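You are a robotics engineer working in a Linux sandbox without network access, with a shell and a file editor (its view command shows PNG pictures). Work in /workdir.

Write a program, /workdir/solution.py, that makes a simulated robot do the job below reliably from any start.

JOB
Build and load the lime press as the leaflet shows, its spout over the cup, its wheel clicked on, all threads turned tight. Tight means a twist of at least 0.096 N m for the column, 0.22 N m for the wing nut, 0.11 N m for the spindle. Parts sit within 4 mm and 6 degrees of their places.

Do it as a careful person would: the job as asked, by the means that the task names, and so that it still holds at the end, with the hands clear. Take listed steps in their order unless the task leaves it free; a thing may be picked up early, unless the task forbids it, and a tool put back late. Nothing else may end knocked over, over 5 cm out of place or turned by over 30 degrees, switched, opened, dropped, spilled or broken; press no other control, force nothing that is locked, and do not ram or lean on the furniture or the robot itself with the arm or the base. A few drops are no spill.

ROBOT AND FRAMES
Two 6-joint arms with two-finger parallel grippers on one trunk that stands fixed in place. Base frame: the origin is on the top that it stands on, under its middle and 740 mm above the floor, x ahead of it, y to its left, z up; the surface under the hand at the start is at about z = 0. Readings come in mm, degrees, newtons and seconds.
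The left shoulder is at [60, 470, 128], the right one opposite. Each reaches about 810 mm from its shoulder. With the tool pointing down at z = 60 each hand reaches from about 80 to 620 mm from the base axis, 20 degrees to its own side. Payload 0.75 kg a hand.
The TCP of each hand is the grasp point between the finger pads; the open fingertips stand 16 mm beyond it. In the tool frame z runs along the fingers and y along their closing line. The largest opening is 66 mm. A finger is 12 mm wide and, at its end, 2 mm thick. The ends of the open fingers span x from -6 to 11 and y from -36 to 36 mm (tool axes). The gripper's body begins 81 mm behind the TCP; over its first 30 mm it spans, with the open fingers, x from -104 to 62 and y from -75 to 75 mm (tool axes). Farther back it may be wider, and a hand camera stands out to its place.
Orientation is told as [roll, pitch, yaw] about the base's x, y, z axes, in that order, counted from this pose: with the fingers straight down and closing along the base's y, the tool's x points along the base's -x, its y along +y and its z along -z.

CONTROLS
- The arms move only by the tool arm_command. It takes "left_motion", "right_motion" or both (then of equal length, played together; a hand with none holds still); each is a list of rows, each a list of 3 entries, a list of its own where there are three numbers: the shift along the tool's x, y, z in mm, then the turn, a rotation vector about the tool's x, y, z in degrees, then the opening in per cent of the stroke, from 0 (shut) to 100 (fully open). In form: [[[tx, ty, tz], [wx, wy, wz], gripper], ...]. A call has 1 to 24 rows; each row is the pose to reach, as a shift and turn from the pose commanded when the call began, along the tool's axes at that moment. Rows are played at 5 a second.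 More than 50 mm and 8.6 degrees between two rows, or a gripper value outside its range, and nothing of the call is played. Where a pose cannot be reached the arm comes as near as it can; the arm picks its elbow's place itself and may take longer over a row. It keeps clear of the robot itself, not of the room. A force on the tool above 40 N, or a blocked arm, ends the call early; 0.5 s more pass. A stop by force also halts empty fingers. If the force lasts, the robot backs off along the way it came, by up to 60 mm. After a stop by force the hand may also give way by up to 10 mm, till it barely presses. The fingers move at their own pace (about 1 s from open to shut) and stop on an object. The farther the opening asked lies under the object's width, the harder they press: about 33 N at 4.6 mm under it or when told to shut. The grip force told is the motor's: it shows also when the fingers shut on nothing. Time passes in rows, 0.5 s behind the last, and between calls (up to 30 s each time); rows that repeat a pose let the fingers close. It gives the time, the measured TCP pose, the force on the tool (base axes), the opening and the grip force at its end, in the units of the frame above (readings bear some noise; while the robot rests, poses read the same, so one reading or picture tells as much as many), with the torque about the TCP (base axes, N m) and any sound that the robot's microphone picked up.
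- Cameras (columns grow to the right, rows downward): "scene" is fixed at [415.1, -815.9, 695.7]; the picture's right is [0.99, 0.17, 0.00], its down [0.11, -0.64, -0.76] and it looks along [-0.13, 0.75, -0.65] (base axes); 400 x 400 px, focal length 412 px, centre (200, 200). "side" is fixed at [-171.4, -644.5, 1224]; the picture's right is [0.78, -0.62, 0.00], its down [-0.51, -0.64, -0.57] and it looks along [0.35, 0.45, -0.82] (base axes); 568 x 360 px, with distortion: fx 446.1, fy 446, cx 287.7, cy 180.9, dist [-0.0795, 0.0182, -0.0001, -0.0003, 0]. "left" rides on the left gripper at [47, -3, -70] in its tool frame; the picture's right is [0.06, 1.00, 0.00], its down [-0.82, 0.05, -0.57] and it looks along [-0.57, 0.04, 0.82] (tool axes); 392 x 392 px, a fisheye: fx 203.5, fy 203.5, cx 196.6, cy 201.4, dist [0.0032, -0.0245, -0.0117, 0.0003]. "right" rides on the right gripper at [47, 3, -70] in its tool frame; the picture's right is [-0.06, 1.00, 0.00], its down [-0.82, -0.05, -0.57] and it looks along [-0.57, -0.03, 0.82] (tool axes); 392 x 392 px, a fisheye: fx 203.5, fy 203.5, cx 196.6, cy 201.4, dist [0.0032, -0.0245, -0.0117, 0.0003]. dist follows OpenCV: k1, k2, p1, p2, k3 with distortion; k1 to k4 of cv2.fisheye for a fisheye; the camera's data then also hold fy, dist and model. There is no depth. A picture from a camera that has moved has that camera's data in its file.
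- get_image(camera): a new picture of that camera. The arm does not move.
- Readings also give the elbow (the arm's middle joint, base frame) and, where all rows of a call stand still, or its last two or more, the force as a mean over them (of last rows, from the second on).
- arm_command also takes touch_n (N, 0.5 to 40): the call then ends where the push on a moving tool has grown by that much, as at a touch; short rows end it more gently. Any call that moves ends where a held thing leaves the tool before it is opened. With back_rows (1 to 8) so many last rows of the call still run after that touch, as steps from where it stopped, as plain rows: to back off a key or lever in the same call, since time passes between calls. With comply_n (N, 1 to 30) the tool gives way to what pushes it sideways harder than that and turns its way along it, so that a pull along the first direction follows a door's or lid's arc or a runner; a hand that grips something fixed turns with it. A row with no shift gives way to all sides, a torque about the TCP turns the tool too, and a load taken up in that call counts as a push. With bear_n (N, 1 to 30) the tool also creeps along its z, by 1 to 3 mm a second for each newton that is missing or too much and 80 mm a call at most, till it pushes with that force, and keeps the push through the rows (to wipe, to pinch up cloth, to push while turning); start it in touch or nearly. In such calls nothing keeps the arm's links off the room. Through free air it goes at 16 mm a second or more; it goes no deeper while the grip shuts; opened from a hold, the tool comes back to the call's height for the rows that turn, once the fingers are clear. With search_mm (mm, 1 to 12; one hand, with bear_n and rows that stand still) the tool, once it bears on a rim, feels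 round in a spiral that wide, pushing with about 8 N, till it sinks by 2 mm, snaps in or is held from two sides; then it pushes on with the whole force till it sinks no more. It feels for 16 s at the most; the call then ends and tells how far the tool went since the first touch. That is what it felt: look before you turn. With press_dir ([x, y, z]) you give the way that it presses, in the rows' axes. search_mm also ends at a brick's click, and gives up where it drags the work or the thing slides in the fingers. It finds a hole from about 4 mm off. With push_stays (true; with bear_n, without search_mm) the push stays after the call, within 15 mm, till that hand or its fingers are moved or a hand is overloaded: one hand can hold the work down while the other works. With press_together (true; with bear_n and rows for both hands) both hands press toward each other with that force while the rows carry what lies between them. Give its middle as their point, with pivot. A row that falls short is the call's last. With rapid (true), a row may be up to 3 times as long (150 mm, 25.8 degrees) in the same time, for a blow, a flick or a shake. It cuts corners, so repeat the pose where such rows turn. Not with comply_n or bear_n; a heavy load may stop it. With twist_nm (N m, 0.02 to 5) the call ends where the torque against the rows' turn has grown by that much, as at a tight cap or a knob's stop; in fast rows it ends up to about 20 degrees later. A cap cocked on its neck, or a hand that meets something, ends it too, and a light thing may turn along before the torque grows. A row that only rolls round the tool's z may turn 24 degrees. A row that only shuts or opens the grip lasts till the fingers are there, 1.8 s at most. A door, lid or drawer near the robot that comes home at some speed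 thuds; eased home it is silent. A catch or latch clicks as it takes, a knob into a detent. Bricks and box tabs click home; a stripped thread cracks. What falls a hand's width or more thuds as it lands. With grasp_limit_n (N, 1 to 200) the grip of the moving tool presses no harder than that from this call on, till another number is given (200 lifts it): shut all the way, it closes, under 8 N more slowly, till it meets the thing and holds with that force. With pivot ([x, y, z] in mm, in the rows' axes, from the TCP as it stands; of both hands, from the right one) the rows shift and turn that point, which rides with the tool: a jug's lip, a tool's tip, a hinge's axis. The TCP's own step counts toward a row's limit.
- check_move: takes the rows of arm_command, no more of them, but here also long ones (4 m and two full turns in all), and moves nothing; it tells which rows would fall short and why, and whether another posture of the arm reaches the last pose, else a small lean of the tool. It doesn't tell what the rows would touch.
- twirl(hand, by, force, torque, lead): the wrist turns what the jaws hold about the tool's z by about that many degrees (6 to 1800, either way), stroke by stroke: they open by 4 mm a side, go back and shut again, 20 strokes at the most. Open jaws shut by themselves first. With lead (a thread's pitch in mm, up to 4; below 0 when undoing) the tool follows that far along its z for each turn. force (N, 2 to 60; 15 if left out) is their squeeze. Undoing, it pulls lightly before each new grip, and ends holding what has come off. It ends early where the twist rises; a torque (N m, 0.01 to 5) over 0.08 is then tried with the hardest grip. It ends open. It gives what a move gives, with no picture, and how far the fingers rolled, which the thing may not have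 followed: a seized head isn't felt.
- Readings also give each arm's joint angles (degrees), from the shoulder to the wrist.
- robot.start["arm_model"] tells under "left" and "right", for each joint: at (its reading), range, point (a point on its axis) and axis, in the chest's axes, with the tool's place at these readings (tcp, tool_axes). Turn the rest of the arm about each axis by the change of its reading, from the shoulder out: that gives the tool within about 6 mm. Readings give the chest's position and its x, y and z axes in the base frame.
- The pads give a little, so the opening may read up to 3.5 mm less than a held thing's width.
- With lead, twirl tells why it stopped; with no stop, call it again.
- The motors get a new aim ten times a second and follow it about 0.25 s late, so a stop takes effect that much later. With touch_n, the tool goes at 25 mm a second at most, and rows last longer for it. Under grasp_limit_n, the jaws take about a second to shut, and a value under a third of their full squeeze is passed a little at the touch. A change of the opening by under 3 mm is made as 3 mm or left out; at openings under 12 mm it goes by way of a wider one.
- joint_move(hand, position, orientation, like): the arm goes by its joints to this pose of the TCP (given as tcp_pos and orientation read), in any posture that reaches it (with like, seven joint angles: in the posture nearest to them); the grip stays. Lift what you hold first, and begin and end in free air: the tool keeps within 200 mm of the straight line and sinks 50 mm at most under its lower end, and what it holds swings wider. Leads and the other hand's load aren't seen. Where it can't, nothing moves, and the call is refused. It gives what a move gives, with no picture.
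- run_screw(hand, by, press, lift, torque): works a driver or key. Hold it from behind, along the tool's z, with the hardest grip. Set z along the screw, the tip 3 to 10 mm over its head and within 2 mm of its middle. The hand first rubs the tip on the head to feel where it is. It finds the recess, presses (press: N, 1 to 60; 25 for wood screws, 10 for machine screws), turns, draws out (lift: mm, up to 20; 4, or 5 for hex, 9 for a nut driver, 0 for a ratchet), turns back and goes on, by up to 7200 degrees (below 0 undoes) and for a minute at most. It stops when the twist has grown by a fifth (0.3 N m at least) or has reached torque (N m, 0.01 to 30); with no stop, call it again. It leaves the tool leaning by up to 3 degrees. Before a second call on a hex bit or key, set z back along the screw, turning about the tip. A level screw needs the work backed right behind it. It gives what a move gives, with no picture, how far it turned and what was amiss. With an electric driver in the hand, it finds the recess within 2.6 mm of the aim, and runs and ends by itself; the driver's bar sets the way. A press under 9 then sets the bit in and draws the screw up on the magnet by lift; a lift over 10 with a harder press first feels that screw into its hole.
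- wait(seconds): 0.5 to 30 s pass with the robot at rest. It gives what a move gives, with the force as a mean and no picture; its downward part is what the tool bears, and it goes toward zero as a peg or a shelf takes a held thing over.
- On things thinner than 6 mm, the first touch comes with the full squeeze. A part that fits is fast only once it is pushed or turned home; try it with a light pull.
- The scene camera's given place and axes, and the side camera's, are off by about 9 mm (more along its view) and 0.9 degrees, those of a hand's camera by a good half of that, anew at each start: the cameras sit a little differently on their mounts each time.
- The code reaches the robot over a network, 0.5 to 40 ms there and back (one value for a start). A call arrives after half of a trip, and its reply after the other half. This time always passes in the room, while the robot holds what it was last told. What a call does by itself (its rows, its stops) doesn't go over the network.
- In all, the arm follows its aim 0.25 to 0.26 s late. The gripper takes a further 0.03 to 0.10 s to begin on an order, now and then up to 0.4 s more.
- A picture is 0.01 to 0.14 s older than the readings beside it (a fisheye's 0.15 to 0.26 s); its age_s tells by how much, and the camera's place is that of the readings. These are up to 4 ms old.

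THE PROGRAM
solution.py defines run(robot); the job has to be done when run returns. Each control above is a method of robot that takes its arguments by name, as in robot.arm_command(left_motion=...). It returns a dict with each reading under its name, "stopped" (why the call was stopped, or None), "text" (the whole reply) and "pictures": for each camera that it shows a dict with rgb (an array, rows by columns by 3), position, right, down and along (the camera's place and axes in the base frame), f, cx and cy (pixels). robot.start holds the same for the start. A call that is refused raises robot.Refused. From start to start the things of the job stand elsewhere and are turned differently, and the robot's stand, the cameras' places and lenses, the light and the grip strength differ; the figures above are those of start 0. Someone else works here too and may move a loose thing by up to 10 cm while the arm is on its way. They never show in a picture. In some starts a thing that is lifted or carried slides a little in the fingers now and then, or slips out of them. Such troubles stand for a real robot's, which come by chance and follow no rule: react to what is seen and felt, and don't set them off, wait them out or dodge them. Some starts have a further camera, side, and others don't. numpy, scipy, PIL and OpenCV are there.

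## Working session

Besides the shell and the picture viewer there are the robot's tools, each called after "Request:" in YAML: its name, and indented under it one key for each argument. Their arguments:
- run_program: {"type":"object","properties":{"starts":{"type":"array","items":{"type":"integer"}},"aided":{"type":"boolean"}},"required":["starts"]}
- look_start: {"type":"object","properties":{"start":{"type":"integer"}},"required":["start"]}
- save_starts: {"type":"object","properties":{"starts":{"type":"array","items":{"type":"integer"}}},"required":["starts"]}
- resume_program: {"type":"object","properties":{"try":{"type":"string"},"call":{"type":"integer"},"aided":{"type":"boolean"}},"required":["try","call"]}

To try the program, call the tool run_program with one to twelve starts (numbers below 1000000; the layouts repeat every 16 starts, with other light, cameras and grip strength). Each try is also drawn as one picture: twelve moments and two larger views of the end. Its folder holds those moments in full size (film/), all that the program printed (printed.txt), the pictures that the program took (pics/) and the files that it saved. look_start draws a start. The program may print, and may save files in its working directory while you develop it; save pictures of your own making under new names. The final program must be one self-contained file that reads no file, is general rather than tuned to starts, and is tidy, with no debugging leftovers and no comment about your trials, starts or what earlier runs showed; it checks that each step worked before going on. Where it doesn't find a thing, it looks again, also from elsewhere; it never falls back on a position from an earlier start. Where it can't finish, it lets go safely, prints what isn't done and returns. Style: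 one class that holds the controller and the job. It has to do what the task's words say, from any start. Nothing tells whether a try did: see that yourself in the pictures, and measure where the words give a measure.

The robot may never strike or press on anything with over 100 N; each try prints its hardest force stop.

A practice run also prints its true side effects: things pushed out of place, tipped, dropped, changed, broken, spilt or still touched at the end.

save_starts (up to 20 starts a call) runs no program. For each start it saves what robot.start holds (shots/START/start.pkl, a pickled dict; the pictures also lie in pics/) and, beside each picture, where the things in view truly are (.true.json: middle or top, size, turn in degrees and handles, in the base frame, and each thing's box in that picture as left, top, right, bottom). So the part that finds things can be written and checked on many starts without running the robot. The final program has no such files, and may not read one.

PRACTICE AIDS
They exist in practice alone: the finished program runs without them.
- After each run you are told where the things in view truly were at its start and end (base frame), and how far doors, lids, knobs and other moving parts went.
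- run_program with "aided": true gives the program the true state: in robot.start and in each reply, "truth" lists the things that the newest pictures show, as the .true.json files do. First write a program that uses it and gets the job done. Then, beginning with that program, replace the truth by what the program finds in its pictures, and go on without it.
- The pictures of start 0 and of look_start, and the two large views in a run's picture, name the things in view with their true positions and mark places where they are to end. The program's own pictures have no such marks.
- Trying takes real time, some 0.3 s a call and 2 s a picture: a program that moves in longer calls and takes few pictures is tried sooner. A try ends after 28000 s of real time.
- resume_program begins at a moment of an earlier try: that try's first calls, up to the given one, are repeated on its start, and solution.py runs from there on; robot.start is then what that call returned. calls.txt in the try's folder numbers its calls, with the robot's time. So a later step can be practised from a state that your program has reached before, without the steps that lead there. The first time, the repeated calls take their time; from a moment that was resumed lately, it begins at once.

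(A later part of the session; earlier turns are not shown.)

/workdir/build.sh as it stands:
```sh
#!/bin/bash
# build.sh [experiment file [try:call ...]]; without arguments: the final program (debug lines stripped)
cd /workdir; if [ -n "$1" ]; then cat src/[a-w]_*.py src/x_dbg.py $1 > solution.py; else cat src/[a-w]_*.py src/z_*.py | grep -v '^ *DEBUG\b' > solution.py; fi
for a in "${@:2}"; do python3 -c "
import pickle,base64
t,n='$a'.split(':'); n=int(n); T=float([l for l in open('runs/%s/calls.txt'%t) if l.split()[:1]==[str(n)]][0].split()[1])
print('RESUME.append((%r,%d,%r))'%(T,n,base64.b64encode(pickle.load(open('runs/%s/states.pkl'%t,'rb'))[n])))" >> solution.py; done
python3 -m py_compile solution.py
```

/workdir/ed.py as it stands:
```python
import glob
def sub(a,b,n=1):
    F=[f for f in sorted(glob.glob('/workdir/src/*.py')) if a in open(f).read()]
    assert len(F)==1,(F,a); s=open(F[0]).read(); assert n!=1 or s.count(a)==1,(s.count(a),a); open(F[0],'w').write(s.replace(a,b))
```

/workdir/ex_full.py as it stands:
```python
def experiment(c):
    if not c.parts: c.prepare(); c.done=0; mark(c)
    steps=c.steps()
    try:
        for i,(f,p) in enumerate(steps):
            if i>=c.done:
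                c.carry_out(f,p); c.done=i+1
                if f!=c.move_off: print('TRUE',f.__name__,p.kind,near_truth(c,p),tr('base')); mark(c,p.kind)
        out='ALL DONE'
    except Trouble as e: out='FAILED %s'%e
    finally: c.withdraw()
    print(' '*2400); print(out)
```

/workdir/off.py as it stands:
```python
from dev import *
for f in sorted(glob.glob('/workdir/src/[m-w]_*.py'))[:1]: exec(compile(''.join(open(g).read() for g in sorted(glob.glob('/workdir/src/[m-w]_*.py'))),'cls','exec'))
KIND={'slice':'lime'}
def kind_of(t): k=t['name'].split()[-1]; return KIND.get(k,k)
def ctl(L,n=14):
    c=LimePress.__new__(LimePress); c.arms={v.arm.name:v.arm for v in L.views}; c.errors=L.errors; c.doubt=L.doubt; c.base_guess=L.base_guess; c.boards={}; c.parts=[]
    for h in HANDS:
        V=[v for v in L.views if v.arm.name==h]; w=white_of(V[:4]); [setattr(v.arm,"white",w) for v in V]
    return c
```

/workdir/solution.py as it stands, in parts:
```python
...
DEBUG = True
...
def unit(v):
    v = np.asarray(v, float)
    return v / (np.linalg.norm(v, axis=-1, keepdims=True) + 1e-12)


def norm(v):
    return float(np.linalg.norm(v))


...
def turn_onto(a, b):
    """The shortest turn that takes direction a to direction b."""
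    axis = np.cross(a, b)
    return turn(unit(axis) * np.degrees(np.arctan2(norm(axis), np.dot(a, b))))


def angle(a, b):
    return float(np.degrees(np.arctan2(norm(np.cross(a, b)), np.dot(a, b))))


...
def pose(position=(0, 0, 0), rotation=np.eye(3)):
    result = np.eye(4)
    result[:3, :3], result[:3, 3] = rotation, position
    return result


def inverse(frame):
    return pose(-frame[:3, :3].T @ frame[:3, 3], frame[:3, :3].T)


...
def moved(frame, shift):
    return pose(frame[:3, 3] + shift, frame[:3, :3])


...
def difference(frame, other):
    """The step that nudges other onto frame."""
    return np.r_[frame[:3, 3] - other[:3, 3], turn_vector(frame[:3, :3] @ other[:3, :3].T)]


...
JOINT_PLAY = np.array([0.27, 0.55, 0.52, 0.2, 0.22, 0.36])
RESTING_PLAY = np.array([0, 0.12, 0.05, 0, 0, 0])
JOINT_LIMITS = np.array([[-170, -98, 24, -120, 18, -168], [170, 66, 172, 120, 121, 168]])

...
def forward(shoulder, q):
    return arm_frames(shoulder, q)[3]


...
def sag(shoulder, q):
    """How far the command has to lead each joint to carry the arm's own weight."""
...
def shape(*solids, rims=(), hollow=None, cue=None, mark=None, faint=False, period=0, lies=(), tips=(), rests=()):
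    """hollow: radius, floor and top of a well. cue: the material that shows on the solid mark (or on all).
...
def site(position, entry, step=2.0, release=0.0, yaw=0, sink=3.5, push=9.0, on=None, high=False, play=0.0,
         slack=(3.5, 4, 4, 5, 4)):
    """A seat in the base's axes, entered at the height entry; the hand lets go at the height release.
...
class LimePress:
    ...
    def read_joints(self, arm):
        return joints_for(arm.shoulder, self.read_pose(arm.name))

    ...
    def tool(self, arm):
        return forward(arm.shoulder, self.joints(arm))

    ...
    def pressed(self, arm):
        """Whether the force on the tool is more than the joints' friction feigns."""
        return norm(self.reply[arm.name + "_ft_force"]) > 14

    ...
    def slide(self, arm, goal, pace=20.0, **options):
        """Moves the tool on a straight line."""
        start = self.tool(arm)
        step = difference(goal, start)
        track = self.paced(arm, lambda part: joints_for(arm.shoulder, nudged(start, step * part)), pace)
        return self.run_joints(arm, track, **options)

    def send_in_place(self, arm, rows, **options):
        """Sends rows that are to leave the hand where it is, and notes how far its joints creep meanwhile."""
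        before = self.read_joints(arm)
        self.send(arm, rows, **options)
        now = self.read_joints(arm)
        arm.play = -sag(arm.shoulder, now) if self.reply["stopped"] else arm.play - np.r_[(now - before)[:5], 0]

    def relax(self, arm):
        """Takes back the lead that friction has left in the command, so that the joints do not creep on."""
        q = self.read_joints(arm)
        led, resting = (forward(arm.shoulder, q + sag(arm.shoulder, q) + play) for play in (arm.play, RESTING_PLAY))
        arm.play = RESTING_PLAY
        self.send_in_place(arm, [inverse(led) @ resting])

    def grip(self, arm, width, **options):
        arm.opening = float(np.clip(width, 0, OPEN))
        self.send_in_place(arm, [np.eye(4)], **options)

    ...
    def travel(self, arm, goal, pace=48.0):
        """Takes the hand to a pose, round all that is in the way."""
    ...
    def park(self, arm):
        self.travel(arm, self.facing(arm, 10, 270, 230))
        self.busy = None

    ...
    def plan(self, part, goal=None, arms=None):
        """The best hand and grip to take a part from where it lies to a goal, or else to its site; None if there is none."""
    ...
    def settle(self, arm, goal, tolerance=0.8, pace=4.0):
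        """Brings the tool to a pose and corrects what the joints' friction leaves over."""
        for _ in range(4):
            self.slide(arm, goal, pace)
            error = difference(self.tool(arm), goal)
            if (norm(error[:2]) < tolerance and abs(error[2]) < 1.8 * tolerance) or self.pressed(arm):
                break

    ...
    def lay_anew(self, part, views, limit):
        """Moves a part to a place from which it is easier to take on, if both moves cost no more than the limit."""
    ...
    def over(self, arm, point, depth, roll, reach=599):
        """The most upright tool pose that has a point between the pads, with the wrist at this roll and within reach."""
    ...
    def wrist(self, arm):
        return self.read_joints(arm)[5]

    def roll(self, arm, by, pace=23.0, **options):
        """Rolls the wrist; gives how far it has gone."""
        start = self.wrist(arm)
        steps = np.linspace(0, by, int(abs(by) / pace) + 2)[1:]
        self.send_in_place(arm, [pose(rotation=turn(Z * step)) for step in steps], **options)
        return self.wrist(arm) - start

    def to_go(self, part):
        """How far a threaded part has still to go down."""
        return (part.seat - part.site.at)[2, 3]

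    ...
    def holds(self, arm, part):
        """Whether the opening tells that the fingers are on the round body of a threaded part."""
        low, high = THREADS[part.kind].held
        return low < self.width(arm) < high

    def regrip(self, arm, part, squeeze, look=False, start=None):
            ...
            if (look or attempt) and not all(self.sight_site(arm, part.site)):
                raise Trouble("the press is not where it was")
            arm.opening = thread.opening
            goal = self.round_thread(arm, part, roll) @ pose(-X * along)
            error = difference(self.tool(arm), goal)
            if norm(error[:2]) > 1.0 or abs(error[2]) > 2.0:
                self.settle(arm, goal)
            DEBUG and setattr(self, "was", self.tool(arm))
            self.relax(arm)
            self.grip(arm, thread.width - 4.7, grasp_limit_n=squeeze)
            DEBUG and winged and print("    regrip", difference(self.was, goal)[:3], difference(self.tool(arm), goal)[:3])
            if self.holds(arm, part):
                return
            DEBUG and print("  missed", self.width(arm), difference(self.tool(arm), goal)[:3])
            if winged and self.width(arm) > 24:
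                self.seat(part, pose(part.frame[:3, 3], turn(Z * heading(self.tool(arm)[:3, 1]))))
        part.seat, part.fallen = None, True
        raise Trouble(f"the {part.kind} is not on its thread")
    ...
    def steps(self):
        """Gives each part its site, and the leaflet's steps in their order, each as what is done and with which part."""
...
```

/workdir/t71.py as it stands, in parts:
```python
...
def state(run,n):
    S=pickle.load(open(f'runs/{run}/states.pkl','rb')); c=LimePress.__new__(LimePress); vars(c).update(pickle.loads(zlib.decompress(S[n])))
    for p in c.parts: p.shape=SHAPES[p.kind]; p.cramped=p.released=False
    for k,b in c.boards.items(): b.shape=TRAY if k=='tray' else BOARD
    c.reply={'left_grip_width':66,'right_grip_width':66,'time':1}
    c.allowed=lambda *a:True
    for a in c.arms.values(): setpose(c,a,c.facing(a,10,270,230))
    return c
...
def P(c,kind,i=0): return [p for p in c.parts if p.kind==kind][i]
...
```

```bash
cd /workdir && cat > /tmp/e.py <<'EOF'
from ed import sub
sub('''    def relax(self, arm):
        """Takes back the lead that friction has left in the command, so that the joints do not creep on."""
        q = self.read_joints(arm)
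        led, resting = (forward(arm.shoulder, q + sag(arm.shoulder, q) + play) for play in (arm.play, RESTING_PLAY))
        arm.play = RESTING_PLAY
        self.send_in_place(arm, [inverse(led) @ resting])

''','')
sub('''RESTING_PLAY = np.array([0, 0.12, 0.05, 0, 0, 0])
''','')
sub('''            self.relax(arm)
''','')
EOF
python3 /tmp/e.py; cat > ex_rad.py <<'EOF'
def experiment(c):
    arm=c.arms['right']; c.park(c.arms['left']); R={}
    for reach in (592,570):
        pt=np.array([379.,-10,260])
        c.busy=arm
        G=lambda roll,dz=0: moved(c.over(arm,pt,7,roll,reach),Z*dz)
        out=unit((pt-arm.shoulder)*[1,1,0])
        c.travel(arm,G(120,14))
        for method in ('settle','in','out','down'):
            bias=np.zeros(3); rec=[]
            for rep in range(7):
                arm.opening=62; c.slide(arm,G(c.wrist(arm),14),6)
                c.roll(arm,-60-c.wrist(arm)); arm.opening=44
                goal=G(-60)
                if method=='settle': c.settle(arm,goal)
                elif method=='down': c.slide(arm,moved(goal,-bias),4)
                else:
                    c.slide(arm,moved(goal,out*(3 if method=='in' else -4)-bias),4); c.slide(arm,moved(goal,-bias),2)
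                e=lambda: (c.tool(arm)-goal)[:3,3]
                e0=e(); bias+=0.6*e0
                c.grip(arm,11); e1=e()
                c.roll(arm,180,twist_nm=0.3); e2=e()
                c.grip(arm,44); e3=e()
                rec.append([norm(e0[:2]),norm(e1[:2]),norm(e2[:2]),e0[2],e1[2],e2[2],e3[2]])
            rec=np.array(rec); print(reach,method,'lean %.0f'%angle(goal[:3,2],-Z),'xy',rec[1:,:3].mean(0),'z rms',np.sqrt((rec[1:,3:]**2).mean(0)),'z2',rec[:,5],'bias',bias)
EOF
./build.sh ex_rad.py && python3 lint.py solution.py | grep -v "unused local\|bad call shape"
```

```text
unused globals ['STUD_TOP', 'mark', 'say', 'tr', 'P', 'run']
dup []
no attr was 2049
no attr was 2049
no attr was 2467
unused methods ['__init__', 'build']
clash set()
```

Request:
run_program:
  starts: [0,1,2,3]
  aided: true

```text
start 0: the program ran to its end; ended at 623 s after 387 calls; force stops 0; side effects: none; picture: runs/040_start0/film.png
truly, at the start (base frame, mm): red press base middle [306.0, -30.0, 30.0], turned -90.0 degrees; blue juice cup middle [201.0, 385.0, 18.0], turned -132.0 degrees; juice pan middle [424.0, 347.0, 21.0], turned -123.0 degrees; black drain disc middle [278.0, 328.0, 14.0], turned -166.0 degrees; steel basket middle [445.0, 132.0, 41.0], turned 180.0 degrees; lime slice middle [122.0, 271.0, 6.0], turned -13.0 degrees; lime slice middle [226.0, 148.0, 16.0], turned 130.0 degrees; wooden plunger middle [313.0, 165.0, 38.0], turned -90.0 degrees; red crossbar middle [349.0, -286.0, 31.0], turned -89.0 degrees; washer middle [282.0, -199.0, 22.0], turned -89.0 degrees; washer middle [222.0, -200.0, 22.0], turned -89.0 degrees; column middle [418.0, -201.0, 94.0], turned -89.0 degrees; wing nut middle [387.0, -327.0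, 18.0], turned 55.0 degrees; column middle [418.0, -260.0, 94.0], turned -89.0 degrees; wing nut middle [192.0, -387.0, 18.0], turned -53.0 degrees; spindle middle [544.0, -387.0, 12.0], turned -58.0 degrees
truly, at the end (base frame, mm): red press base middle [306.0, -30.0, 30.0], turned -90.0 degrees; blue juice cup middle [201.0, 385.0, 18.0], turned -132.0 degrees; juice pan middle [424.0, 347.0, 21.0], turned -123.0 degrees; black drain disc middle [278.0, 328.0, 14.0], turned -166.0 degrees; steel basket middle [445.0, 132.0, 41.0], turned 180.0 degrees; lime slice middle [122.0, 271.0, 6.0], turned -13.0 degrees; lime slice middle [226.0, 148.0, 16.0], turned 130.0 degrees; wooden plunger middle [313.0, 165.0, 38.0], turned -90.0 degrees; red crossbar middle [349.0, -286.0, 31.0], turned -89.0 degrees; washer middle [282.0, -199.0, 22.0], turned -89.0 degrees; washer middle [222.0, -200.0, 22.0], turned -89.0 degrees; column middle [418.0, -201.0, 94.0], turned -89.0 degrees; wing nut middle [387.0, -327.0, 18.0], turned 55.0 degrees; column middle [418.0, -260.0, 94.0], turned -89.0 degrees; wing nut middle [192.0, -387.0, 18.0], turned -53.0 degrees; spindle middle [544.0, -387.0, 12.0], turned -58.0 degrees
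592 settle lean 20 xy [0.5 0.9 1.1] z rms [1.1 0.9 2.  2.1] z2 [-0.6 -1.3  4.  -1.3 -0.8  1.  -1.4] bias [-0.5  0.9 -2.9]
592 in lean 20 xy [0.6 1.  1.9] z rms [2.1 2.3 2.9 2.8] z2 [-3.  -4.1  3.9  4.   0.8  0.   0.1] bias [ 0.4  0.4 -0.9]
592 out lean 20 xy [0.5 0.7 1.4] z rms [0.7 0.6 0.8 0.9] z2 [ 5.   0.  -0.2  0.7  0.1 -0.3  1.7] bias [-1.2 -0.9  3.1]
592 down lean 20 xy [1.1 1.2 1.7] z rms [2.  1.9 1.5 1.8] z2 [-1.9 -0.5 -1.9  0.9 -0.7 -0.2  2.9] bias [ 0.9  0.4 -1.6]
570 settle lean 26 xy [1.2 1.2 1.3] z rms [1.4 1.7 2.2 2.1] z2 [-0.2  0.3  3.6  2.8 -0.1 -0.7  2.7] bias [0.  1.9 2. ]
570 in lean 26 xy [1.4 1.6 2.4] z rms [2.  1.8 1.8 1.9] z2 [-2.9  1.1 -1.2  2.7 -2.8 -0.8 -1.2] bias [ 0.1 -1.1 -4.5]
570 out lean 26 xy [0.6 1.  1.2] z rms [1.5 1.6 1.9 1.9] z2 [0.9 1.8 3.5 1.3 1.9 1.2 0.2] bias [ 0.  -1.4  2.5]
570 down lean 26 xy [0.8 1.1 1.1] z rms [1.2 1.1 1.  1. ] z2 [-2.3 -1.4 -0.3  0.8 -1.9 -0.1 -0.6] bias [ 0.8  0.  -2.4]

start 1: the program ran to its end; ended at 648 s after 396 calls; force stops 0; side effects: none; picture: runs/040_start1/film.png
truly, at the start (base frame, mm): red press base middle [356.0, -30.0, 30.0], turned -90.0 degrees; blue juice cup middle [185.0, 343.0, 18.0], turned -59.0 degrees; juice pan middle [503.0, 354.0, 19.0], turned -152.0 degrees; black drain disc middle [394.0, 328.0, 14.0], turned -31.0 degrees; steel basket middle [493.0, 156.0, 41.0], turned -81.0 degrees; lime slice middle [254.0, 371.0, 6.0], turned -82.0 degrees; lime slice middle [276.0, 148.0, 16.0], turned 130.0 degrees; wooden plunger middle [363.0, 165.0, 38.0], turned -90.0 degrees; red crossbar middle [401.0, -285.0, 31.0], turned -90.0 degrees; washer middle [336.0, -197.0, 22.0], turned -90.0 degrees; washer middle [276.0, -197.0, 22.0],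 turned -90.0 degrees; column middle [471.0, -200.0, 94.0], turned -90.0 degrees; wing nut middle [515.0, -272.0, 9.0], turned 1.0 degrees; column middle [471.0, -260.0, 94.0], turned -90.0 degrees; wing nut middle [232.0, -394.0, 11.0], turned 102.0 degrees; spindle middle [457.0, -131.0, 12.0], turned 102.0 degrees
truly, at the end (base frame, mm): red press base middle [356.0, -30.0, 30.0], turned -90.0 degrees; blue juice cup middle [185.0, 343.0, 18.0], turned -59.0 degrees; juice pan middle [503.0, 354.0, 19.0], turned -152.0 degrees; black drain disc middle [394.0, 328.0, 14.0], turned -31.0 degrees; steel basket middle [493.0, 156.0, 41.0], turned -81.0 degrees; lime slice middle [254.0, 371.0, 6.0], turned -82.0 degrees; lime slice middle [276.0, 148.0, 16.0], turned 130.0 degrees; wooden plunger middle [363.0, 165.0, 38.0], turned -90.0 degrees; red crossbar middle [401.0, -285.0, 31.0], turned -90.0 degrees; washer middle [336.0, -197.0, 22.0], turned -90.0 degrees; washer middle [276.0, -197.0, 22.0], turned -90.0 degrees; column middle [471.0, -200.0, 94.0], turned -90.0 degrees; wing nut middle [515.0, -272.0, 9.0], turned 1.0 degrees; column middle [471.0, -260.0, 94.0], turned -90.0 degrees; wing nut middle [232.0, -394.0, 11.0], turned 102.0 degrees; spindle middle [457.0, -131.0, 12.0], turned 102.0 degrees
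592 settle lean 20 xy [0.7 1.3 1.6] z rms [1.5 1.9 2.3 2.7] z2 [-0.2 -1.6  4.5 -0.3 -1.5 -2.3 -0.9] bias [-0.3  0.6 -0.1]
592 in lean 20 xy [0.9 1.  1.8] z rms [1.8 1.7 2.2 1.5] z2 [-2.8 -0.1  2.3  2.6  3.8  1.4 -0.8] bias [ 0.   1.7 -3.4]
592 out lean 20 xy [1.  1.6 1.8] z rms [1.2 1.2 1.7 1.7] z2 [ 3.8  1.7 -0.8  0.2 -1.6 -1.4 -3.1] bias [ 0.1 -0.2  3.5]
592 down lean 20 xy [1.6 1.4 1.9] z rms [3.  2.9 3.5 3. ] z2 [-0.6 -1.2  6.6 -1.6  2.4  1.3  4. ] bias [ 1.5  1.  -0.8]
570 settle lean 26 xy [0.6 0.9 1.4] z rms [1.7 2.3 3.7 3.7] z2 [-1.1  4.1 -4.1 -1.4 -5.5  4.  -0.5] bias [-0.5 -2.  -3.9]
570 in lean 26 xy [1.  1.  1.6] z rms [0.7 0.9 1.2 1.1] z2 [-3.   0.8  1.2 -0.6  0.9 -2.2 -0.2] bias [ 1.   0.9 -1.5]
570 out lean 26 xy [0.8 1.  1.7] z rms [1.3 1.4 1.5 1.3] z2 [ 2.1  1.9  0.6  2.   0.1  1.9 -1. ] bias [-1.  -0.8  3.1]
570 down lean 26 xy [0.6 0.6 1. ] z rms [1.7 1.7 1.8 1.7] z2 [-0.5 -1.8  0.9 -3.8 -0.2  1.   0.5] bias [ 0.8  1.2 -1.6]

start 2: the program ran to its end; ended at 638 s after 395 calls; force stops 0; side effects: none; picture: runs/040_start2/film.png
truly, at the start (base frame, mm): red press base middle [306.0, -30.0, 30.0], turned -90.0 degrees; blue juice cup middle [221.0, 305.0, 28.0], turned -90.0 degrees; juice pan middle [436.0, 290.0, 24.0], turned 146.0 degrees; black drain disc middle [292.0, 307.0, 14.0], turned -100.0 degrees; steel basket middle [415.0, 165.0, 41.0], turned -63.0 degrees; lime slice middle [127.0, 263.0, 6.0], turned -168.0 degrees; lime slice middle [226.0, 148.0, 16.0], turned 130.0 degrees; wooden plunger middle [313.0, 165.0, 38.0], turned -90.0 degrees; red crossbar middle [346.0, -291.0, 31.0], turned -94.0 degrees; washer middle [287.0, -199.0, 22.0], turned -94.0 degrees; washer middle [227.0, -195.0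, 22.0], turned -94.0 degrees; column middle [421.0, -211.0, 94.0], turned -94.0 degrees; wing nut middle [282.0, -267.0, 20.0], turned -94.0 degrees; column middle [417.0, -271.0, 94.0], turned -94.0 degrees; wing nut middle [203.0, -371.0, 18.0], turned -89.0 degrees; spindle middle [453.0, -307.0, 15.0], turned 51.0 degrees
truly, at the end (base frame, mm): red press base middle [306.0, -30.0, 30.0], turned -90.0 degrees; blue juice cup middle [221.0, 305.0, 28.0], turned -90.0 degrees; juice pan middle [436.0, 290.0, 24.0], turned 146.0 degrees; black drain disc middle [292.0, 307.0, 14.0], turned -100.0 degrees; steel basket middle [415.0, 165.0, 41.0], turned -63.0 degrees; lime slice middle [127.0, 263.0, 6.0], turned -168.0 degrees; lime slice middle [226.0, 148.0, 16.0], turned 130.0 degrees; wooden plunger middle [313.0, 165.0, 38.0], turned -90.0 degrees; red crossbar middle [346.0, -291.0, 31.0], turned -94.0 degrees; washer middle [287.0, -199.0, 22.0], turned -94.0 degrees; washer middle [227.0, -195.0, 22.0], turned -94.0 degrees; column middle [421.0, -211.0, 94.0], turned -94.0 degrees; wing nut middle [282.0, -267.0, 20.0], turned -94.0 degrees; column middle [417.0, -271.0, 94.0], turned -94.0 degrees; wing nut middle [203.0, -371.0, 18.0], turned -89.0 degrees; spindle middle [453.0, -307.0, 15.0], turned 51.0 degrees
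592 settle lean 20 xy [0.7 1.  1.7] z rms [2.1 1.8 2.2 2.3] z2 [-1.2  1.8  1.4 -0.2  4.  -1.   2.2] bias [-0.  -0.7  0.8]
592 in lean 20 xy [1.3 1.6 1.8] z rms [1.9 1.7 2.1 1.9] z2 [ 0.2 -0.7 -3.9  2.7  1.4  1.  -0.4] bias [ 1.1  0.3 -1.1]
592 out lean 20 xy [0.8 1.6 2.2] z rms [1.3 1.5 1.8 1.8] z2 [ 0.7  4.  -0.6  1.  -1.2  1.   0.5] bias [-0.6 -1.9  3.5]
592 down lean 20 xy [0.9 0.9 1.9] z rms [1.5 1.6 2.4 2.7] z2 [-3.7  3.1  0.8  4.2 -0.5 -2.4  0.5] bias [ 1.3  0.6 -3.6]
570 settle lean 26 xy [0.6 0.7 1.3] z rms [1.6 1.8 2.1 2.5] z2 [ 3.  -2.4  0.3  3.   3.3 -0.5  0.3] bias [ 0.1 -0.6  0.3]
570 in lean 26 xy [1.  1.6 2.1] z rms [1.4 1.5 1.8 1.5] z2 [-3.  -0.8  1.1 -3.3 -2.  -0.2 -1.5] bias [ 0.3  1.5 -4.2]
570 out lean 26 xy [0.7 0.8 1.8] z rms [0.9 1.1 1.1 1. ] z2 [ 1.3  0.9  0.5  1.1  1.8 -1.4  0.5] bias [-0.5 -1.1  1.5]
570 down lean 26 xy [0.9 0.7 1.7] z rms [0.7 0.8 0.8 0.8] z2 [-2.6 -0.9  0.8 -0.3 -0.9  0.  -1.3] bias [ 0.7  1.6 -2.4]

start 3: the program ran to its end; ended at 639 s after 399 calls; force stops 0; side effects: none; picture: runs/040_start3/film.png
truly, at the start (base frame, mm): red press base middle [356.0, 20.0, 30.0], turned -90.0 degrees; blue juice cup middle [198.0, 298.0, 18.0], turned 52.0 degrees; juice pan middle [505.0, 312.0, 24.0], turned -29.0 degrees; black drain disc middle [363.0, 336.0, 14.0], turned -91.0 degrees; steel basket middle [470.0, 197.0, 41.0], turned -91.0 degrees; lime slice middle [242.0, 483.0, 6.0], turned 4.0 degrees; lime slice middle [290.0, 188.0, 16.0], turned 129.0 degrees; wooden plunger middle [377.0, 204.0, 38.0], turned -91.0 degrees; red crossbar middle [401.0, -235.0, 31.0], turned -90.0 degrees; washer middle [336.0, -147.0, 22.0], turned -90.0 degrees; washer middle [276.0, -147.0, 22.0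], turned -90.0 degrees; column middle [471.0, -150.0, 94.0], turned -90.0 degrees; wing nut middle [336.0, -215.0, 20.0], turned -90.0 degrees; column middle [471.0, -210.0, 94.0], turned -90.0 degrees; wing nut middle [276.0, -215.0, 20.0], turned -90.0 degrees; spindle middle [492.0, -356.0, 19.0], turned -125.0 degrees
truly, at the end (base frame, mm): red press base middle [356.0, 20.0, 30.0], turned -90.0 degrees; blue juice cup middle [198.0, 298.0, 18.0], turned 52.0 degrees; juice pan middle [505.0, 312.0, 24.0], turned -29.0 degrees; black drain disc middle [363.0, 336.0, 14.0], turned -91.0 degrees; steel basket middle [470.0, 197.0, 41.0], turned -91.0 degrees; lime slice middle [242.0, 483.0, 6.0], turned 4.0 degrees; lime slice middle [290.0, 188.0, 16.0], turned 129.0 degrees; wooden plunger middle [377.0, 204.0, 38.0], turned -91.0 degrees; red crossbar middle [401.0, -235.0, 31.0], turned -90.0 degrees; washer middle [336.0, -147.0, 22.0], turned -90.0 degrees; washer middle [276.0, -147.0, 22.0], turned -90.0 degrees; column middle [471.0, -150.0, 94.0], turned -90.0 degrees; wing nut middle [336.0, -215.0, 20.0], turned -90.0 degrees; column middle [471.0, -210.0, 94.0], turned -90.0 degrees; wing nut middle [276.0, -215.0, 20.0], turned -90.0 degrees; spindle middle [492.0, -356.0, 19.0], turned -125.0 degrees
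592 settle lean 20 xy [0.9 1.1 1. ] z rms [4.3 4.6 4.8 4.7] z2 [-4.6  7.3  0.7  4.8  0.5  1.3  7.5] bias [ 0.5 -0.9  9.7]
592 in lean 20 xy [1.2 1.4 1.7] z rms [2.4 2.  2.4 1.9] z2 [-1.3  1.   0.8  1.9 -2.2  3.   3.7] bias [ 0.2  1.  -1.8]
592 out lean 20 xy [0.7 1.2 2. ] z rms [3.  2.6 2.7 3.1] z2 [ 3.5  1.8  0.9 -2.9  4.  -0.3 -4.1] bias [-0.5 -0.9  3.4]
592 down lean 20 xy [1.1 1.5 1.1] z rms [1.4 1.  1.5 1.3] z2 [-3.9 -1.3  0.1 -0.1  0.4  0.6  3.2] bias [ 0.6  1.7 -5.5]
570 settle lean 26 xy [0.7 1.1 1.1] z rms [1.7 2.1 2.6 2.7] z2 [ 1.  -3.2  4.4 -0.6 -2.   1.5  2.2] bias [-0.8  0.3  1.7]
570 in lean 26 xy [1.5 1.4 1.6] z rms [1.9 1.9 2.2 2.1] z2 [-2.  -3.6  1.1 -3.  -1.8  0.6  1.3] bias [ 0.7  0.7 -5.1]
570 out lean 26 xy [0.7 0.7 1.6] z rms [1.5 1.6 2.1 1.9] z2 [ 3.6  2.1  0.2 -1.2  1.8 -2.3  3.3] bias [-0.4 -0.9  1.2]
570 down lean 26 xy [1.  0.9 1.2] z rms [2.4 2.2 2.5 2.3] z2 [-4.9  2.9 -2.7  1.  -4.   2.2  1.1] bias [ 0.7  1.5 -1.1]
```

```bash
cd /workdir && cat > /tmp/e.py <<'EOF'
from ed import sub
sub('''            error = difference(self.tool(arm), goal)
            if norm(error[:2]) > 1.0 or abs(error[2]) > 2.0:
                self.settle(arm, goal)
''','''            error = difference(self.tool(arm), goal)
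            if winged:
                self.descend(arm, goal)
            elif norm(error[:2]) > 1.0 or abs(error[2]) > 2.0:
                self.settle(arm, goal)
''')
sub('''            if self.holds(arm, part):
                return
            DEBUG and print("  missed"''','''            if self.holds(arm, part) and not (winged and (self.tool(arm) - goal)[2, 3] > 4.5):
                return
            DEBUG and print("  missed"''')
sub('''    def regrip(self, arm, part, squeeze, look=False, start=None):''','''    def descend(self, arm, goal):
        """Lowers the tool to a pose in one go, which leaves the joints steadier than small corrections do."""
        aim = goal
        for count in range(3):
            if count:
                self.slide(arm, moved(aim, Z * 10), 6)
            self.slide(arm, aim, 4)
            error = (self.tool(arm) - goal)[:3, 3]
            if (norm(error[:2]) < 1.6 + 0.4 * count and -4.5 < error[2] < 2) or self.pressed(arm):
                break
            aim = moved(aim, -0.6 * error)

    def regrip(self, arm, part, squeeze, look=False, start=None):''')
sub('''            if part.kind == "spindle" and self.to_go(part) > site.release - 3:
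''','''            if site.release - self.to_go(part) < thread.pressed:
''')
sub('''# tell a good hold, opening, squeeze, the arm's longest stretch), its pitch, the rise of torque that tells the end of
# its thread and the torque, over the wrist's friction, that is tight.''','''# tell a good hold, opening, squeeze, the arm's longest stretch), its pitch, how far it is pressed down while its thread
# takes, the rise of torque that tells the end of its thread and the torque, over the wrist's friction, that is tight.''')
sub('''pitch=1.25, notice=0.06''','''pitch=1.25, pressed=-1, notice=0.06''')
sub('''pitch=1.25, notice=0.07''','''pitch=1.25, pressed=1.6, notice=0.07''')
sub('''pitch=5, notice=0.08''','''pitch=5, pressed=3, notice=0.08''')
EOF
python3 /tmp/e.py; sed -i 's/    print(. .\*2400); print(out)/    print(out)/' ex_full.py; tail -2 ex_full.py; ./build.sh ex_full.py && python3 lint.py solution.py | grep -v "unused local\|bad call shape"; cat t71.py; cat > t85.py <<'EOF'
from t71 import *
import time
c=state('037_start74',165); c.steps(); d=P(c,'disc')
R=turn_onto(Z,unit([0,.35,.94])); d.frame=pose(np.array([324.8,295.3,13.2])-R@d.shape.middle,R)
p=c.plan(d); print(p.arm.name,p.grip.lean,p.cost)
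arm=p.arm
c.grasp=lambda part,plan,views:(print('grasp',plan.arm.name,plan.grip.lean,plan.cost),plan.arm)[1]
c.lift=lambda a:a
def pd(arm,goal): d.frame=goal; q=c.plan(d); print('put',goal[:3,3],'then',q.arm.name,q.grip.lean,q.cost)
c.put_down=pd
t=time.time(); print(c.lay_anew(d,[Data(arm=arm)],p.cost-12),time.time()-t)
EOF
python3 t85.py
```

```text
    finally: c.withdraw()
    print(out)
unused globals ['STUD_TOP', 'say', 'P', 'run']
dup []
no attr was 2049
no attr was 2049
no attr was 2481
unused methods ['__init__', 'build']
clash set()
from off import *
import zlib,re,random
def near_truth(c,p): return ''
def state(run,n):
    S=pickle.load(open(f'runs/{run}/states.pkl','rb')); c=LimePress.__new__(LimePress); vars(c).update(pickle.loads(zlib.decompress(S[n])))
    for p in c.parts: p.shape=SHAPES[p.kind]; p.cramped=p.released=False
    for k,b in c.boards.items(): b.shape=TRAY if k=='tray' else BOARD
    c.reply={'left_grip_width':66,'right_grip_width':66,'time':1}
    c.allowed=lambda *a:True
    for a in c.arms.values(): setpose(c,a,c.facing(a,10,270,230))
    return c
def setpose(c,a,T):
    M=T[:3,:3]@DOWN; h=a.name
    c.reply[h+'_tcp_pos']=T[:3,3]; c.reply[h+'_orientation']=np.degrees([np.arctan2(M[2,1],M[2,2]),-np.arcsin(M[2,0]),np.arctan2(M[1,0],M[0,0])])
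def marks(run,name): return [int(m) for m in re.findall(r'== mark (\d+) \S+ \S+ %s\n'%name,open(f'runs/{run}/printed.txt').read())]
def P(c,kind,i=0): return [p for p in c.parts if p.kind==kind][i]
if __name__=='__main__':
  for run in ['033_start%d'%s for s in (16,17,18,20,21,23,24,25,27,28,30,31)]:
    for name in ('pan','plunger'):
        for mk in marks(run,name):
            c=state(run,mk); c.steps(); pan=P(c,'pan'); out=[]
            for yaw in (-18,-6,6,18):
                pan.frame=c.goal(pan)@pose(rotation=turn(Z*yaw)); aimed=c.goal(pan)
                obstacles, back = c.uprights(pan) + [(pan.frame, pan.shape.solids[:2])], pose(-Z * 35)
                options = [(grip.cost + sum(c.strain(arm, frame @ tool, (grip.opening, grip.width), obstacles) for frame in (pan.frame, aimed) for tool in (grip.tool, grip.tool @ back)), arm, grip) for arm in c.arms.values() for grip in GRIPS["spout"]]
                cost,arm,grip=min(options,key=lambda o:o[0]); out.append('%s %d %.0f'%(arm.name[0],grip.lean,cost))
            pan.frame=c.goal(pan); sp=Data(kind="spout", shape=SPOUT, frame=pan.frame @ SPOUT_AT); t=time.time()
            v=[[round(x[0]) for x in c.vantages(a,sp,[])] for a in c.arms.values()]
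            print(run,name,out,v,'%.1fs'%(time.time()-t),flush=True)
left 20 28.862536125258817
False 6.682486534118652
```

```bash
cd /workdir && grep -n "measure disc\|plan disc" runs/037_start74/printed.txt runs/037_start78/printed.txt runs/037_start94/printed.txt runs/035_start58/printed.txt | head -12; cat > t85.py <<'EOF'
from t71 import *
import time
for mid,ax in (([324.8,295.3,13.2],[0,.35,.94]),([324.8,295.3,13.2],[0,-.35,.94]),([324.8,295.3,13.2],[.35,0,.94]),([324.8,295.3,13.2],[-.35,0,.94]),([324.8,295.3,13.2],[.25,.25,.94])):
    c=state('037_start74',165); c.steps(); d=P(c,'disc')
    R=turn_onto(Z,unit(ax)); d.frame=pose(np.array(mid)-R@d.shape.middle,R)
    p=c.plan(d); print(ax,p.arm.name,p.grip.lean,p.cost)
    arm=p.arm
    c.grasp=lambda part,plan,views:(print('grasp',plan.arm.name,plan.grip.lean,plan.cost),plan.arm)[1]
    c.lift=lambda a:a
    def pd(arm,goal): d.frame=goal; q=c.plan(d); print('put',goal[:3,3],'then',q.arm.name,q.grip.lean,q.cost)
    c.put_down=pd
    t=time.time(); p.cost>45 and print(c.lay_anew(d,[Data(arm=arm)],p.cost-12),time.time()-t)
EOF
python3 t85.py
```

```text
runs/037_start74/printed.txt:27:  measure disc [324.8 295.3  13.2] [-0.0, 0.35, 0.94] support 0.92 colour 0.92
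runs/037_start74/printed.txt:28:  plan disc left lean -30 w 50.6 cost 28
runs/037_start74/printed.txt:55:  measure disc [391.4 -67.9  55.1] [-0.3, -0.01, 0.95] support 0.57 colour 0.86
runs/037_start74/printed.txt:57:  measure disc [393.2 -74.   50.7] [-0.13, -0.21, 0.97] support 0.69 colour 0.62
runs/037_start74/printed.txt:58:  measure disc [392.  -71.   57.7] [0.04, -0.26, 0.96] support 0.42 colour 0.63
runs/037_start74/printed.txt:59:  measure disc [ 258.5 -263.1    4.5] [0.0, 0.0, 1.0] support 0.86 colour 0.13
runs/037_start74/printed.txt:60:  measure disc [ 374.7 -246.4   -3.8] [0.0, 0.0, 1.0] support 1.00 colour 0.15
runs/037_start74/printed.txt:61:  measure disc [ 303.9 -324.5    6.5] [0.0, -0.0, 1.0] support 0.09 colour 0.00
runs/037_start74/printed.txt:62:  measure disc [ 175.2 -436.8   33.8] [-0.25, -0.03, 0.97] support 0.44 colour 0.75
runs/037_start74/printed.txt:63:  measure disc [ 187.6 -429.    41.5] [0.25, -0.13, 0.96] support 0.17 colour 0.00
runs/037_start74/printed.txt:64:  measure disc [  26.5 -288.7   14.2] [0.0, -0.1, 0.99] support 0.24 colour 0.78
runs/037_start74/printed.txt:65:  measure disc [ -26.4 -310.4   -4.5] [-0.2, -0.2, 0.96] support 0.20 colour 1.00
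[0, 0.35, 0.94] left 20 28.862536125258817
[0, -0.35, 0.94] left 20 37.59843897577609
[0.35, 0, 0.94] left 20 25.520836561544435
[-0.35, 0, 0.94] left 20 30.1574542343295
[0.25, 0.25, 0.94] left 20 26.382036778940517
```

```bash
cd /workdir; (timeout 500 python3 mock.py 3 0.0 1 | tail -5 | cut -c1-200) & (timeout 500 python3 mock.py 7 0.15 2 | tail -5 | cut -c1-200); wait; ./build.sh ex_full.py
```

```text
The press is built and loaded.
calls 775 34s
the press is not where it was.
the press is not where it was.
the press is not where it was.
The press is built and loaded.
calls 964 48s
```

Request:
run_program:
  starts: [100,101,102,103,104,105,106,109,110,112,113,114]

```text
start 100: the program ran to its end; ended at 2753 s after 1938 calls; force stops 0; side effects: none; picture: runs/041_start100/film.png
truly, at the start (base frame, mm): red press base middle [356.0, 70.0, 30.0], turned -90.0 degrees; blue juice cup middle [193.0, 352.0, 18.0], turned -63.0 degrees; juice pan middle [499.0, 379.0, 24.0], turned -110.0 degrees; black drain disc middle [346.0, 397.0, 14.0], turned -90.0 degrees; steel basket middle [487.0, 239.0, 41.0], turned -10.0 degrees; lime slice middle [276.0, 323.0, 16.0], turned 90.0 degrees; lime slice middle [276.0, 248.0, 16.0], turned 130.0 degrees; wooden plunger middle [363.0, 265.0, 38.0], turned -90.0 degrees; red crossbar middle [394.0, -181.0, 31.0], turned -93.0 degrees; washer middle [333.0, -90.0, 22.0], turned -93.0 degrees; washer middle [273.0, -87.0, 22.0], turned -93.0 degrees; column middle [468.0, -100.0, 94.0], turned -93.0 degrees; wing nut middle [424.0, -58.0, 9.0], turned 23.0 degrees; column middle [465.0, -160.0, 94.0], turned -93.0 degrees; wing nut middle [200.0, -265.0, 8.0], turned -157.0 degrees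; spindle middle [543.0, -168.0, 12.0], turned 80.0 degrees
truly, at the end (base frame, mm): red press base middle [359.0, 69.0, 30.0], turned -89.0 degrees; blue juice cup middle [314.0, 67.0, 36.0], turned -47.0 degrees; juice pan middle [374.0, 69.0, 66.0], turned -89.0 degrees; steel basket middle [382.0, 68.0, 94.0], turned -23.0 degrees; lime slice middle [382.0, 68.0, 89.0], turned 73.0 degrees; lime slice middle [382.0, 68.0, 77.0], turned 128.0 degrees; wooden plunger middle [382.0, 67.0, 123.0], turned -107.0 degrees; red crossbar middle [383.0, 70.0, 165.0], turned -89.0 degrees; washer middle [383.0, 0.0, 170.0], turned -47.0 degrees; washer middle [381.0, 140.0, 170.0], turned -58.0 degrees; column middle [381.0, 139.0, 102.0], turned -35.0 degrees; wing nut middle [383.0, -1.0, 181.0], turned 137.0 degrees; column middle [383.0, -1.0, 102.0], turned -63.0 degrees; wing nut middle [381.0, 139.0, 181.0], turned 56.0 degrees; spindle middle [383.0, 70.0, 191.0], turned 79.0 degrees; black hand wheel middle [383.0, 70.0, 229.0], turned 22.0 degrees
 174 [ 1.8  1.3  1.2 -0.3  0.3  0.7]
  poke [2.  0.1 1.4] at [-0.1  0.4 26.3] reached -0.0 [1.0, -1.0, 4.7]
  hold 0.67 174 [ 2.   1.  -0.1 -0.2  1.   0.5]
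  poke [0.2 1.1 1.4] at [ 2.4  1.  27.9] reached 0.5 [2.4, 1.2, 7.3]
  hold 0.69 173 [ 1.8  0.9 -0.3 -0.2  1.2  0.5]
  poke [-1.5  0.1  1.4] at [-0.4  0.3 25.7] reached 0.1 [1.0, -0.4, 3.9]
  hold 0.70 184 [ 1.7  0.8 -0.1 -0.1  0.9  0.4]
  poke [-1.5 -1.9  1.4] at [ 0.2  0.5 29.8] reached -0.5 [1.4, -0.3, 4.4]
  hold 0.68 182 [ 0.5  0.6  1.8 -0.1  0.6  0.2]
  [1776 2521s] stopped in row 5 (right hand): the held thing left the tool
the spindle has slipped out of the fingers.
    free [384.6  63.9 212.8] [-0.01, 0.0, 1.0] score 0.18 support 0.68
    free [382.8  53.2 210.5] [-0.28, 0.4, -0.87] score 0.05 support 0.19
    free [416.4  33.9 104.1] [0.26, -0.19, -0.95] score 0.05 support 0.27
  measure spindle [384.6  63.9 212.8] [-0.01, 0.0, 1.0] support 0.52 colour 0.73
  inspect spindle 0.65 0.68 [0.3 0.2] [ 0.3  0.8 -0.8  0.1  0. ]
  wind spindle left lean 5.3 start -90 friction 0.02
  stroke 0 gone 180 left 17.5 M 0.09 w 27.7 [-0.3  0.2  1.4] 
  stroke 1 gone 179 left 15.0 M 0.08 w 27.3 [-0.2 -0.5 -0. ] 
  stroke 2 gone 179 left 12.5 M 0.05 w 27.3 [-0.5 -0.3 -1. ] 
  stroke 3 gone 179 left 10.0 M 0.06 w 27.3 [-0.4 -0.1  1.5] 
  stroke 4 gone 180 left 7.5 M 0.06 w 27.3 [-0.3 -1.  -0.6] 
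  stroke 5 gone 180 left 5.0 M 0.09 w 27.3 [-0.1 -0.3  1.5] 
  stroke 6 gone 179 left 2.6 M 0.03 w 27.3 [ 0.1  0.2 -3.1] 
  stroke 7 gone 180 left 0.1 M 0.06 w 27.3 [ 1.2  1.1 -1. ] 
  [1873 2667s] stopped in row 3 (left hand): the torque grew by the amount asked
  stroke 8 gone 17 left 0.0 M -0.23 w 27.5 [ 0.  -0.1  0.5] 
  tight [0.18, 0.24, 0.33, 0.46, 0.27] w 27.1 
TRUE fasten spindle  []
== mark 1885 t=2678 wall=4522 spindle
  measure wheel [ 313.6 -286.7   21.4] [-0.0, 0.0, 1.0] support 0.88 colour 0.77
  plan wheel right lean 38 w 56 cost 17
  last look 0.87 0.88 [-0.2  0.   0.2 -0.4 -0.7 -0.1] [-0.3  0.1  0.1  0.1  0.  -0. ]
  grasp [-0.3  0.7  0.9  0.   0.1  0.4] w 54.8 f 33.1 [0.7, 0.2, -0.4]
  hold 0.94 127 [-0.3 -0.   0.1 -0.1  0.2  0. ]
  poke [0. 0. 0.] at [ 0.1 -0.6 14.6] reached -6.8 [3.8, 6.3, 1.3]
  press 8 [ 0.4 -0.7 -0.6] [3.1, -4.0, 7.5] False
  press 14 [-0.1 -0.5 -0.3] [3.5, -6.4, 13.6] False
  [1929 2739s] heard: snap
  press 20 [-0.  -0.7 -0.8] [3.9, -5.1, 20.7] True
  inspect wheel 0.89 0.89 [0.3 0.2] [ 0.3  0.8 -0.8  0.7  0. ]
TRUE click_on wheel  []
== mark 1937 t=2749 wall=4624 wheel
ALL DONE

start 101: the program ran to its end; ended at 2317 s after 1646 calls; force stops 0; side effects: none; picture: runs/041_start101/film.png
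truly, at the start (base frame, mm): red press base middle [355.0, 20.0, 30.0], turned -90.0 degrees; blue juice cup middle [219.0, 339.0, 18.0], turned 103.0 degrees; juice pan middle [483.0, 345.0, 24.0], turned 178.0 degrees; black drain disc middle [357.0, 340.0, 14.0], turned -94.0 degrees; steel basket middle [481.0, 173.0, 41.0], turned 82.0 degrees; lime slice middle [270.0, 463.0, 6.0], turned 81.0 degrees; lime slice middle [277.0, 195.0, 16.0], turned 126.0 degrees; wooden plunger middle [365.0, 207.0, 38.0], turned -94.0 degrees; red crossbar middle [401.0, -235.0, 31.0], turned -90.0 degrees; washer middle [336.0, -147.0, 22.0], turned -90.0 degrees; washer middle [276.0, -147.0, 22.0], turned -90.0 degrees; column middle [471.0, -150.0, 94.0], turned -90.0 degrees; wing nut middle [440.0, -308.0, 18.0], turned -87.0 degrees; column middle [471.0, -210.0, 94.0], turned -90.0 degrees; wing nut middle [276.0, -215.0, 20.0], turned -90.0 degrees; spindle middle [402.0, -416.0, 12.0], turned 124.0 degrees
truly, at the end (base frame, mm): red press base middle [356.0, 21.0, 30.0], turned -90.0 degrees; blue juice cup middle [311.0, 20.0, 36.0], turned 116.0 degrees; juice pan middle [369.0, 20.0, 66.0], turned -89.0 degrees; black drain disc middle [378.0, 20.0, 67.0], turned -126.0 degrees; steel basket middle [379.0, 19.0, 94.0], turned 54.0 degrees; lime slice middle [378.0, 20.0, 89.0], turned 21.0 degrees; lime slice middle [378.0, 21.0, 77.0], turned 112.0 degrees; wooden plunger middle [379.0, 18.0, 123.0], turned -107.0 degrees; red crossbar middle [378.0, 21.0, 165.0], turned -90.0 degrees; washer middle [379.0, -50.0, 170.0], turned -32.0 degrees; washer middle [378.0, 90.0, 170.0], turned -98.0 degrees; column middle [378.0, 91.0, 102.0], turned -62.0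 degrees; wing nut middle [378.0, 91.0, 181.0], turned 146.0 degrees; column middle [379.0, -49.0, 102.0], turned -51.0 degrees; wing nut middle [379.0, -49.0, 181.0], turned -138.0 degrees; spindle middle [378.0, 21.0, 191.0], turned -93.0 degrees
  poke [-5.2  3.   0. ] at [ 1.2 -0.8 26.9] reached 0.4 [0.3, 0.2, 6.7]
  hold 0.77 181 [ 0.6  0.1 -0.6 -0.1  2.2  0. ]
  poke [0.  0.  0.4] at [-1.7  0.3 24.6] reached -1.7 [-0.5, -1.7, 7.5]
  wind spindle left lean 14.6 start -21 friction 0.06
  stroke 0 gone 42 left 19.4 M 0.12 w 27.6 [-1.   1.5  0.4] 
  stroke 1 gone 51 left 18.7 M 0.09 w 27.9 [-0.5 -0.1  3.2] 
  [1443 2030s] stopped in row 3 (left hand): the torque grew by the amount asked
  stroke 2 gone 63 left 17.8 M 0.02 w 28.2 [-0.8  1.8  2.5] 
  not tight [0.01, 0.03, 0.01, 0.04, 0.08, 0.03, 0.07, 0.11, 0.09, 0.11] w 27.3 
  stroke 3 gone 99 left 15.8 M 0.14 w 28.5 [-0.3  1.9  0.4] 
  stroke 4 gone 141 left 13.8 M 0.05 w 28.8 [-1.1 -0.   4.8] 
  stroke 5 gone 179 left 11.3 M 0.09 w 29.1 [-0.7  0.4  3.3] 
  stroke 6 gone 179 left 8.8 M 0.05 w 28.5 [-0.3 -0.3  0.5] 
  stroke 7 gone 179 left 6.4 M 0.04 w 28.8 [-0.4  0.2  2.5] 
  stroke 8 gone 180 left 3.9 M 0.09 w 28.5 [-0.8 -0.1  0.5] 
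  stroke 9 gone 180 left 1.4 M 0.05 w 27.9 [-0.5 -1.  -4. ] 
  [1529 2153s] stopped in row 10 (left hand): the torque grew by the amount asked
  stroke 10 gone 96 left 0.0 M -0.24 w 27.6 [-0.9  0.4  4.9] 
  tight [0.19, 0.41, 0.27, 0.26, 0.35] w 27.0 
TRUE fasten spindle  []
== mark 1545 t=2171 wall=3290 spindle
  measure wheel [ 501.4 -371.8   17.4] [0.01, -0.24, 0.97] support 0.97 colour 0.83
  plan wheel right lean 30 w 56 cost 13
  last look 0.95 0.94 [-0.1  0.   0.1  0.4  0.   0.2] [-0.1 -0.  -0.   0.  -0.   0. ]
  grasp [ 0.8 -1.1  0.7  0.2 -0.1 -0.5] w 54.9 f 27.2 [-1.1, -1.2, -0.4]
  hold 0.95 152 [ 0.4 -0.1 -0.1  0.3  0.7 -0.2]
  poke [0. 0. 0.] at [ 1.5  0.4 16.1] reached -2.2 [0.5, 2.3, 7.9]
  poke [-3.9  2.2  0. ] at [-1.  -0.7 12.5] reached -1.2 [2.3, 0.6, 5.9]
  poke [ 0.9  1.3 -1.2] at [ 0.   1.9 15.4] reached -0.3 [-0.4, 0.1, 9.0]
  poke [ 2.   1.9 -1.2] at [-0.4 -0.1 18.8] reached -0.0 [-0.8, -0.2, 8.3]
  poke [ 0.9  2.6 -1.2] at [ 0.1  1.  13.4] reached -0.0 [-0.2, 0.9, 9.6]
  poke [-0.2  1.9 -1.2] at [-0.1 -0.  16.1] reached -1.5 [1.8, 0.0, 8.2]
  poke [-0.2  0.6 -1.2] at [ 0.4  0.6 15.8] reached -1.8 [1.4, 2.4, 8.2]
  poke [ 0.9 -0.  -1.2] at [ 0.4 -0.1 14.2] reached -5.5 [1.9, 4.9, 2.4]
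  press 8 [-0.7  0.6  0.4] [-0.1, 1.1, 7.0] False
  press 14 [-1.3  0.9 -0. ] [2.0, -1.5, 15.2] False
  [1637 2303s] heard: snap
  press 20 [-0.9  1.2 -0.3] [0.7, -0.2, 21.1] True
  inspect wheel 0.87 0.88 [-0.  -0.3] [ 0.3  0.6 -0.6  0.5  0. ]
TRUE click_on wheel  []
== mark 1645 t=2313 wall=3524 wheel
ALL DONE

start 102: the program ran to its end; ended at 2132 s after 1621 calls; force stops 0; side effects: none; picture: runs/041_start102/film.png
truly, at the start (base frame, mm): red press base middle [355.0, 20.0, 30.0], turned -90.0 degrees; blue juice cup middle [212.0, 359.0, 18.0], turned 158.0 degrees; juice pan middle [502.0, 357.0, 23.0], turned -25.0 degrees; black drain disc middle [346.0, 380.0, 14.0], turned -75.0 degrees; steel basket middle [482.0, 196.0, 41.0], turned 30.0 degrees; lime slice middle [235.0, 466.0, 6.0], turned -43.0 degrees; lime slice middle [281.0, 188.0, 16.0], turned 131.0 degrees; wooden plunger middle [367.0, 207.0, 38.0], turned -89.0 degrees; red crossbar middle [401.0, -235.0, 31.0], turned -90.0 degrees; washer middle [336.0, -147.0, 22.0], turned -90.0 degrees; washer middle [276.0, -147.0, 22.0], turned -90.0 degrees; column middle [471.0, -150.0, 94.0], turned -90.0 degrees; wing nut middle [448.0, -353.0, 18.0], turned 77.0 degrees; column middle [471.0, -210.0, 94.0], turned -90.0 degrees; wing nut middle [276.0, -215.0, 20.0], turned -90.0 degrees; spindle middle [484.0, -98.0, 12.0], turned 56.0 degrees
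truly, at the end (base frame, mm): red press base middle [356.0, 20.0, 30.0], turned -90.0 degrees; blue juice cup middle [310.0, 19.0, 36.0], turned 158.0 degrees; juice pan middle [369.0, 21.0, 66.0], turned -90.0 degrees; black drain disc middle [379.0, 20.0, 67.0], turned -116.0 degrees; steel basket middle [379.0, 20.0, 94.0], turned -3.0 degrees; lime slice middle [379.0, 18.0, 77.0], turned 9.0 degrees; lime slice middle [379.0, 18.0, 89.0], turned 130.0 degrees; wooden plunger middle [379.0, 19.0, 123.0], turned -106.0 degrees; red crossbar middle [378.0, 20.0, 165.0], turned -91.0 degrees; washer middle [377.0, -50.0, 170.0], turned 44.0 degrees; washer middle [379.0, 89.0, 170.0], turned -70.0 degrees; column middle [379.0, 90.0, 102.0], turned -58.0 degrees; wing nut middle [378.0, 90.0, 181.0], turned 141.0 degrees; column middle [378.0, -50.0, 102.0], turned -60.0 degrees; wing nut middle [378.0, -50.0, 181.0], turned -128.0 degrees; spindle middle [378.0, 20.0, 191.0], turned -94.0 degrees
37 nut
  measure spindle [479.7 -99.3  12.1] [-0.95, 0.28, 0.16] support 0.56 colour 0.61
  plan spindle right lean 90 w 11.6 cost 86
  last look 0.51 0.55 [-1.6  1.5 -0.6 -0.1  0.2  0.2] [-0.4  0.4  0.2 -0.  -0.1  0.1]
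  grasp [-0.2  0.  -0.6 -0.1  0.   0.1] w 10.5 f 29.1 [-3.9, -2.4, 0.7]
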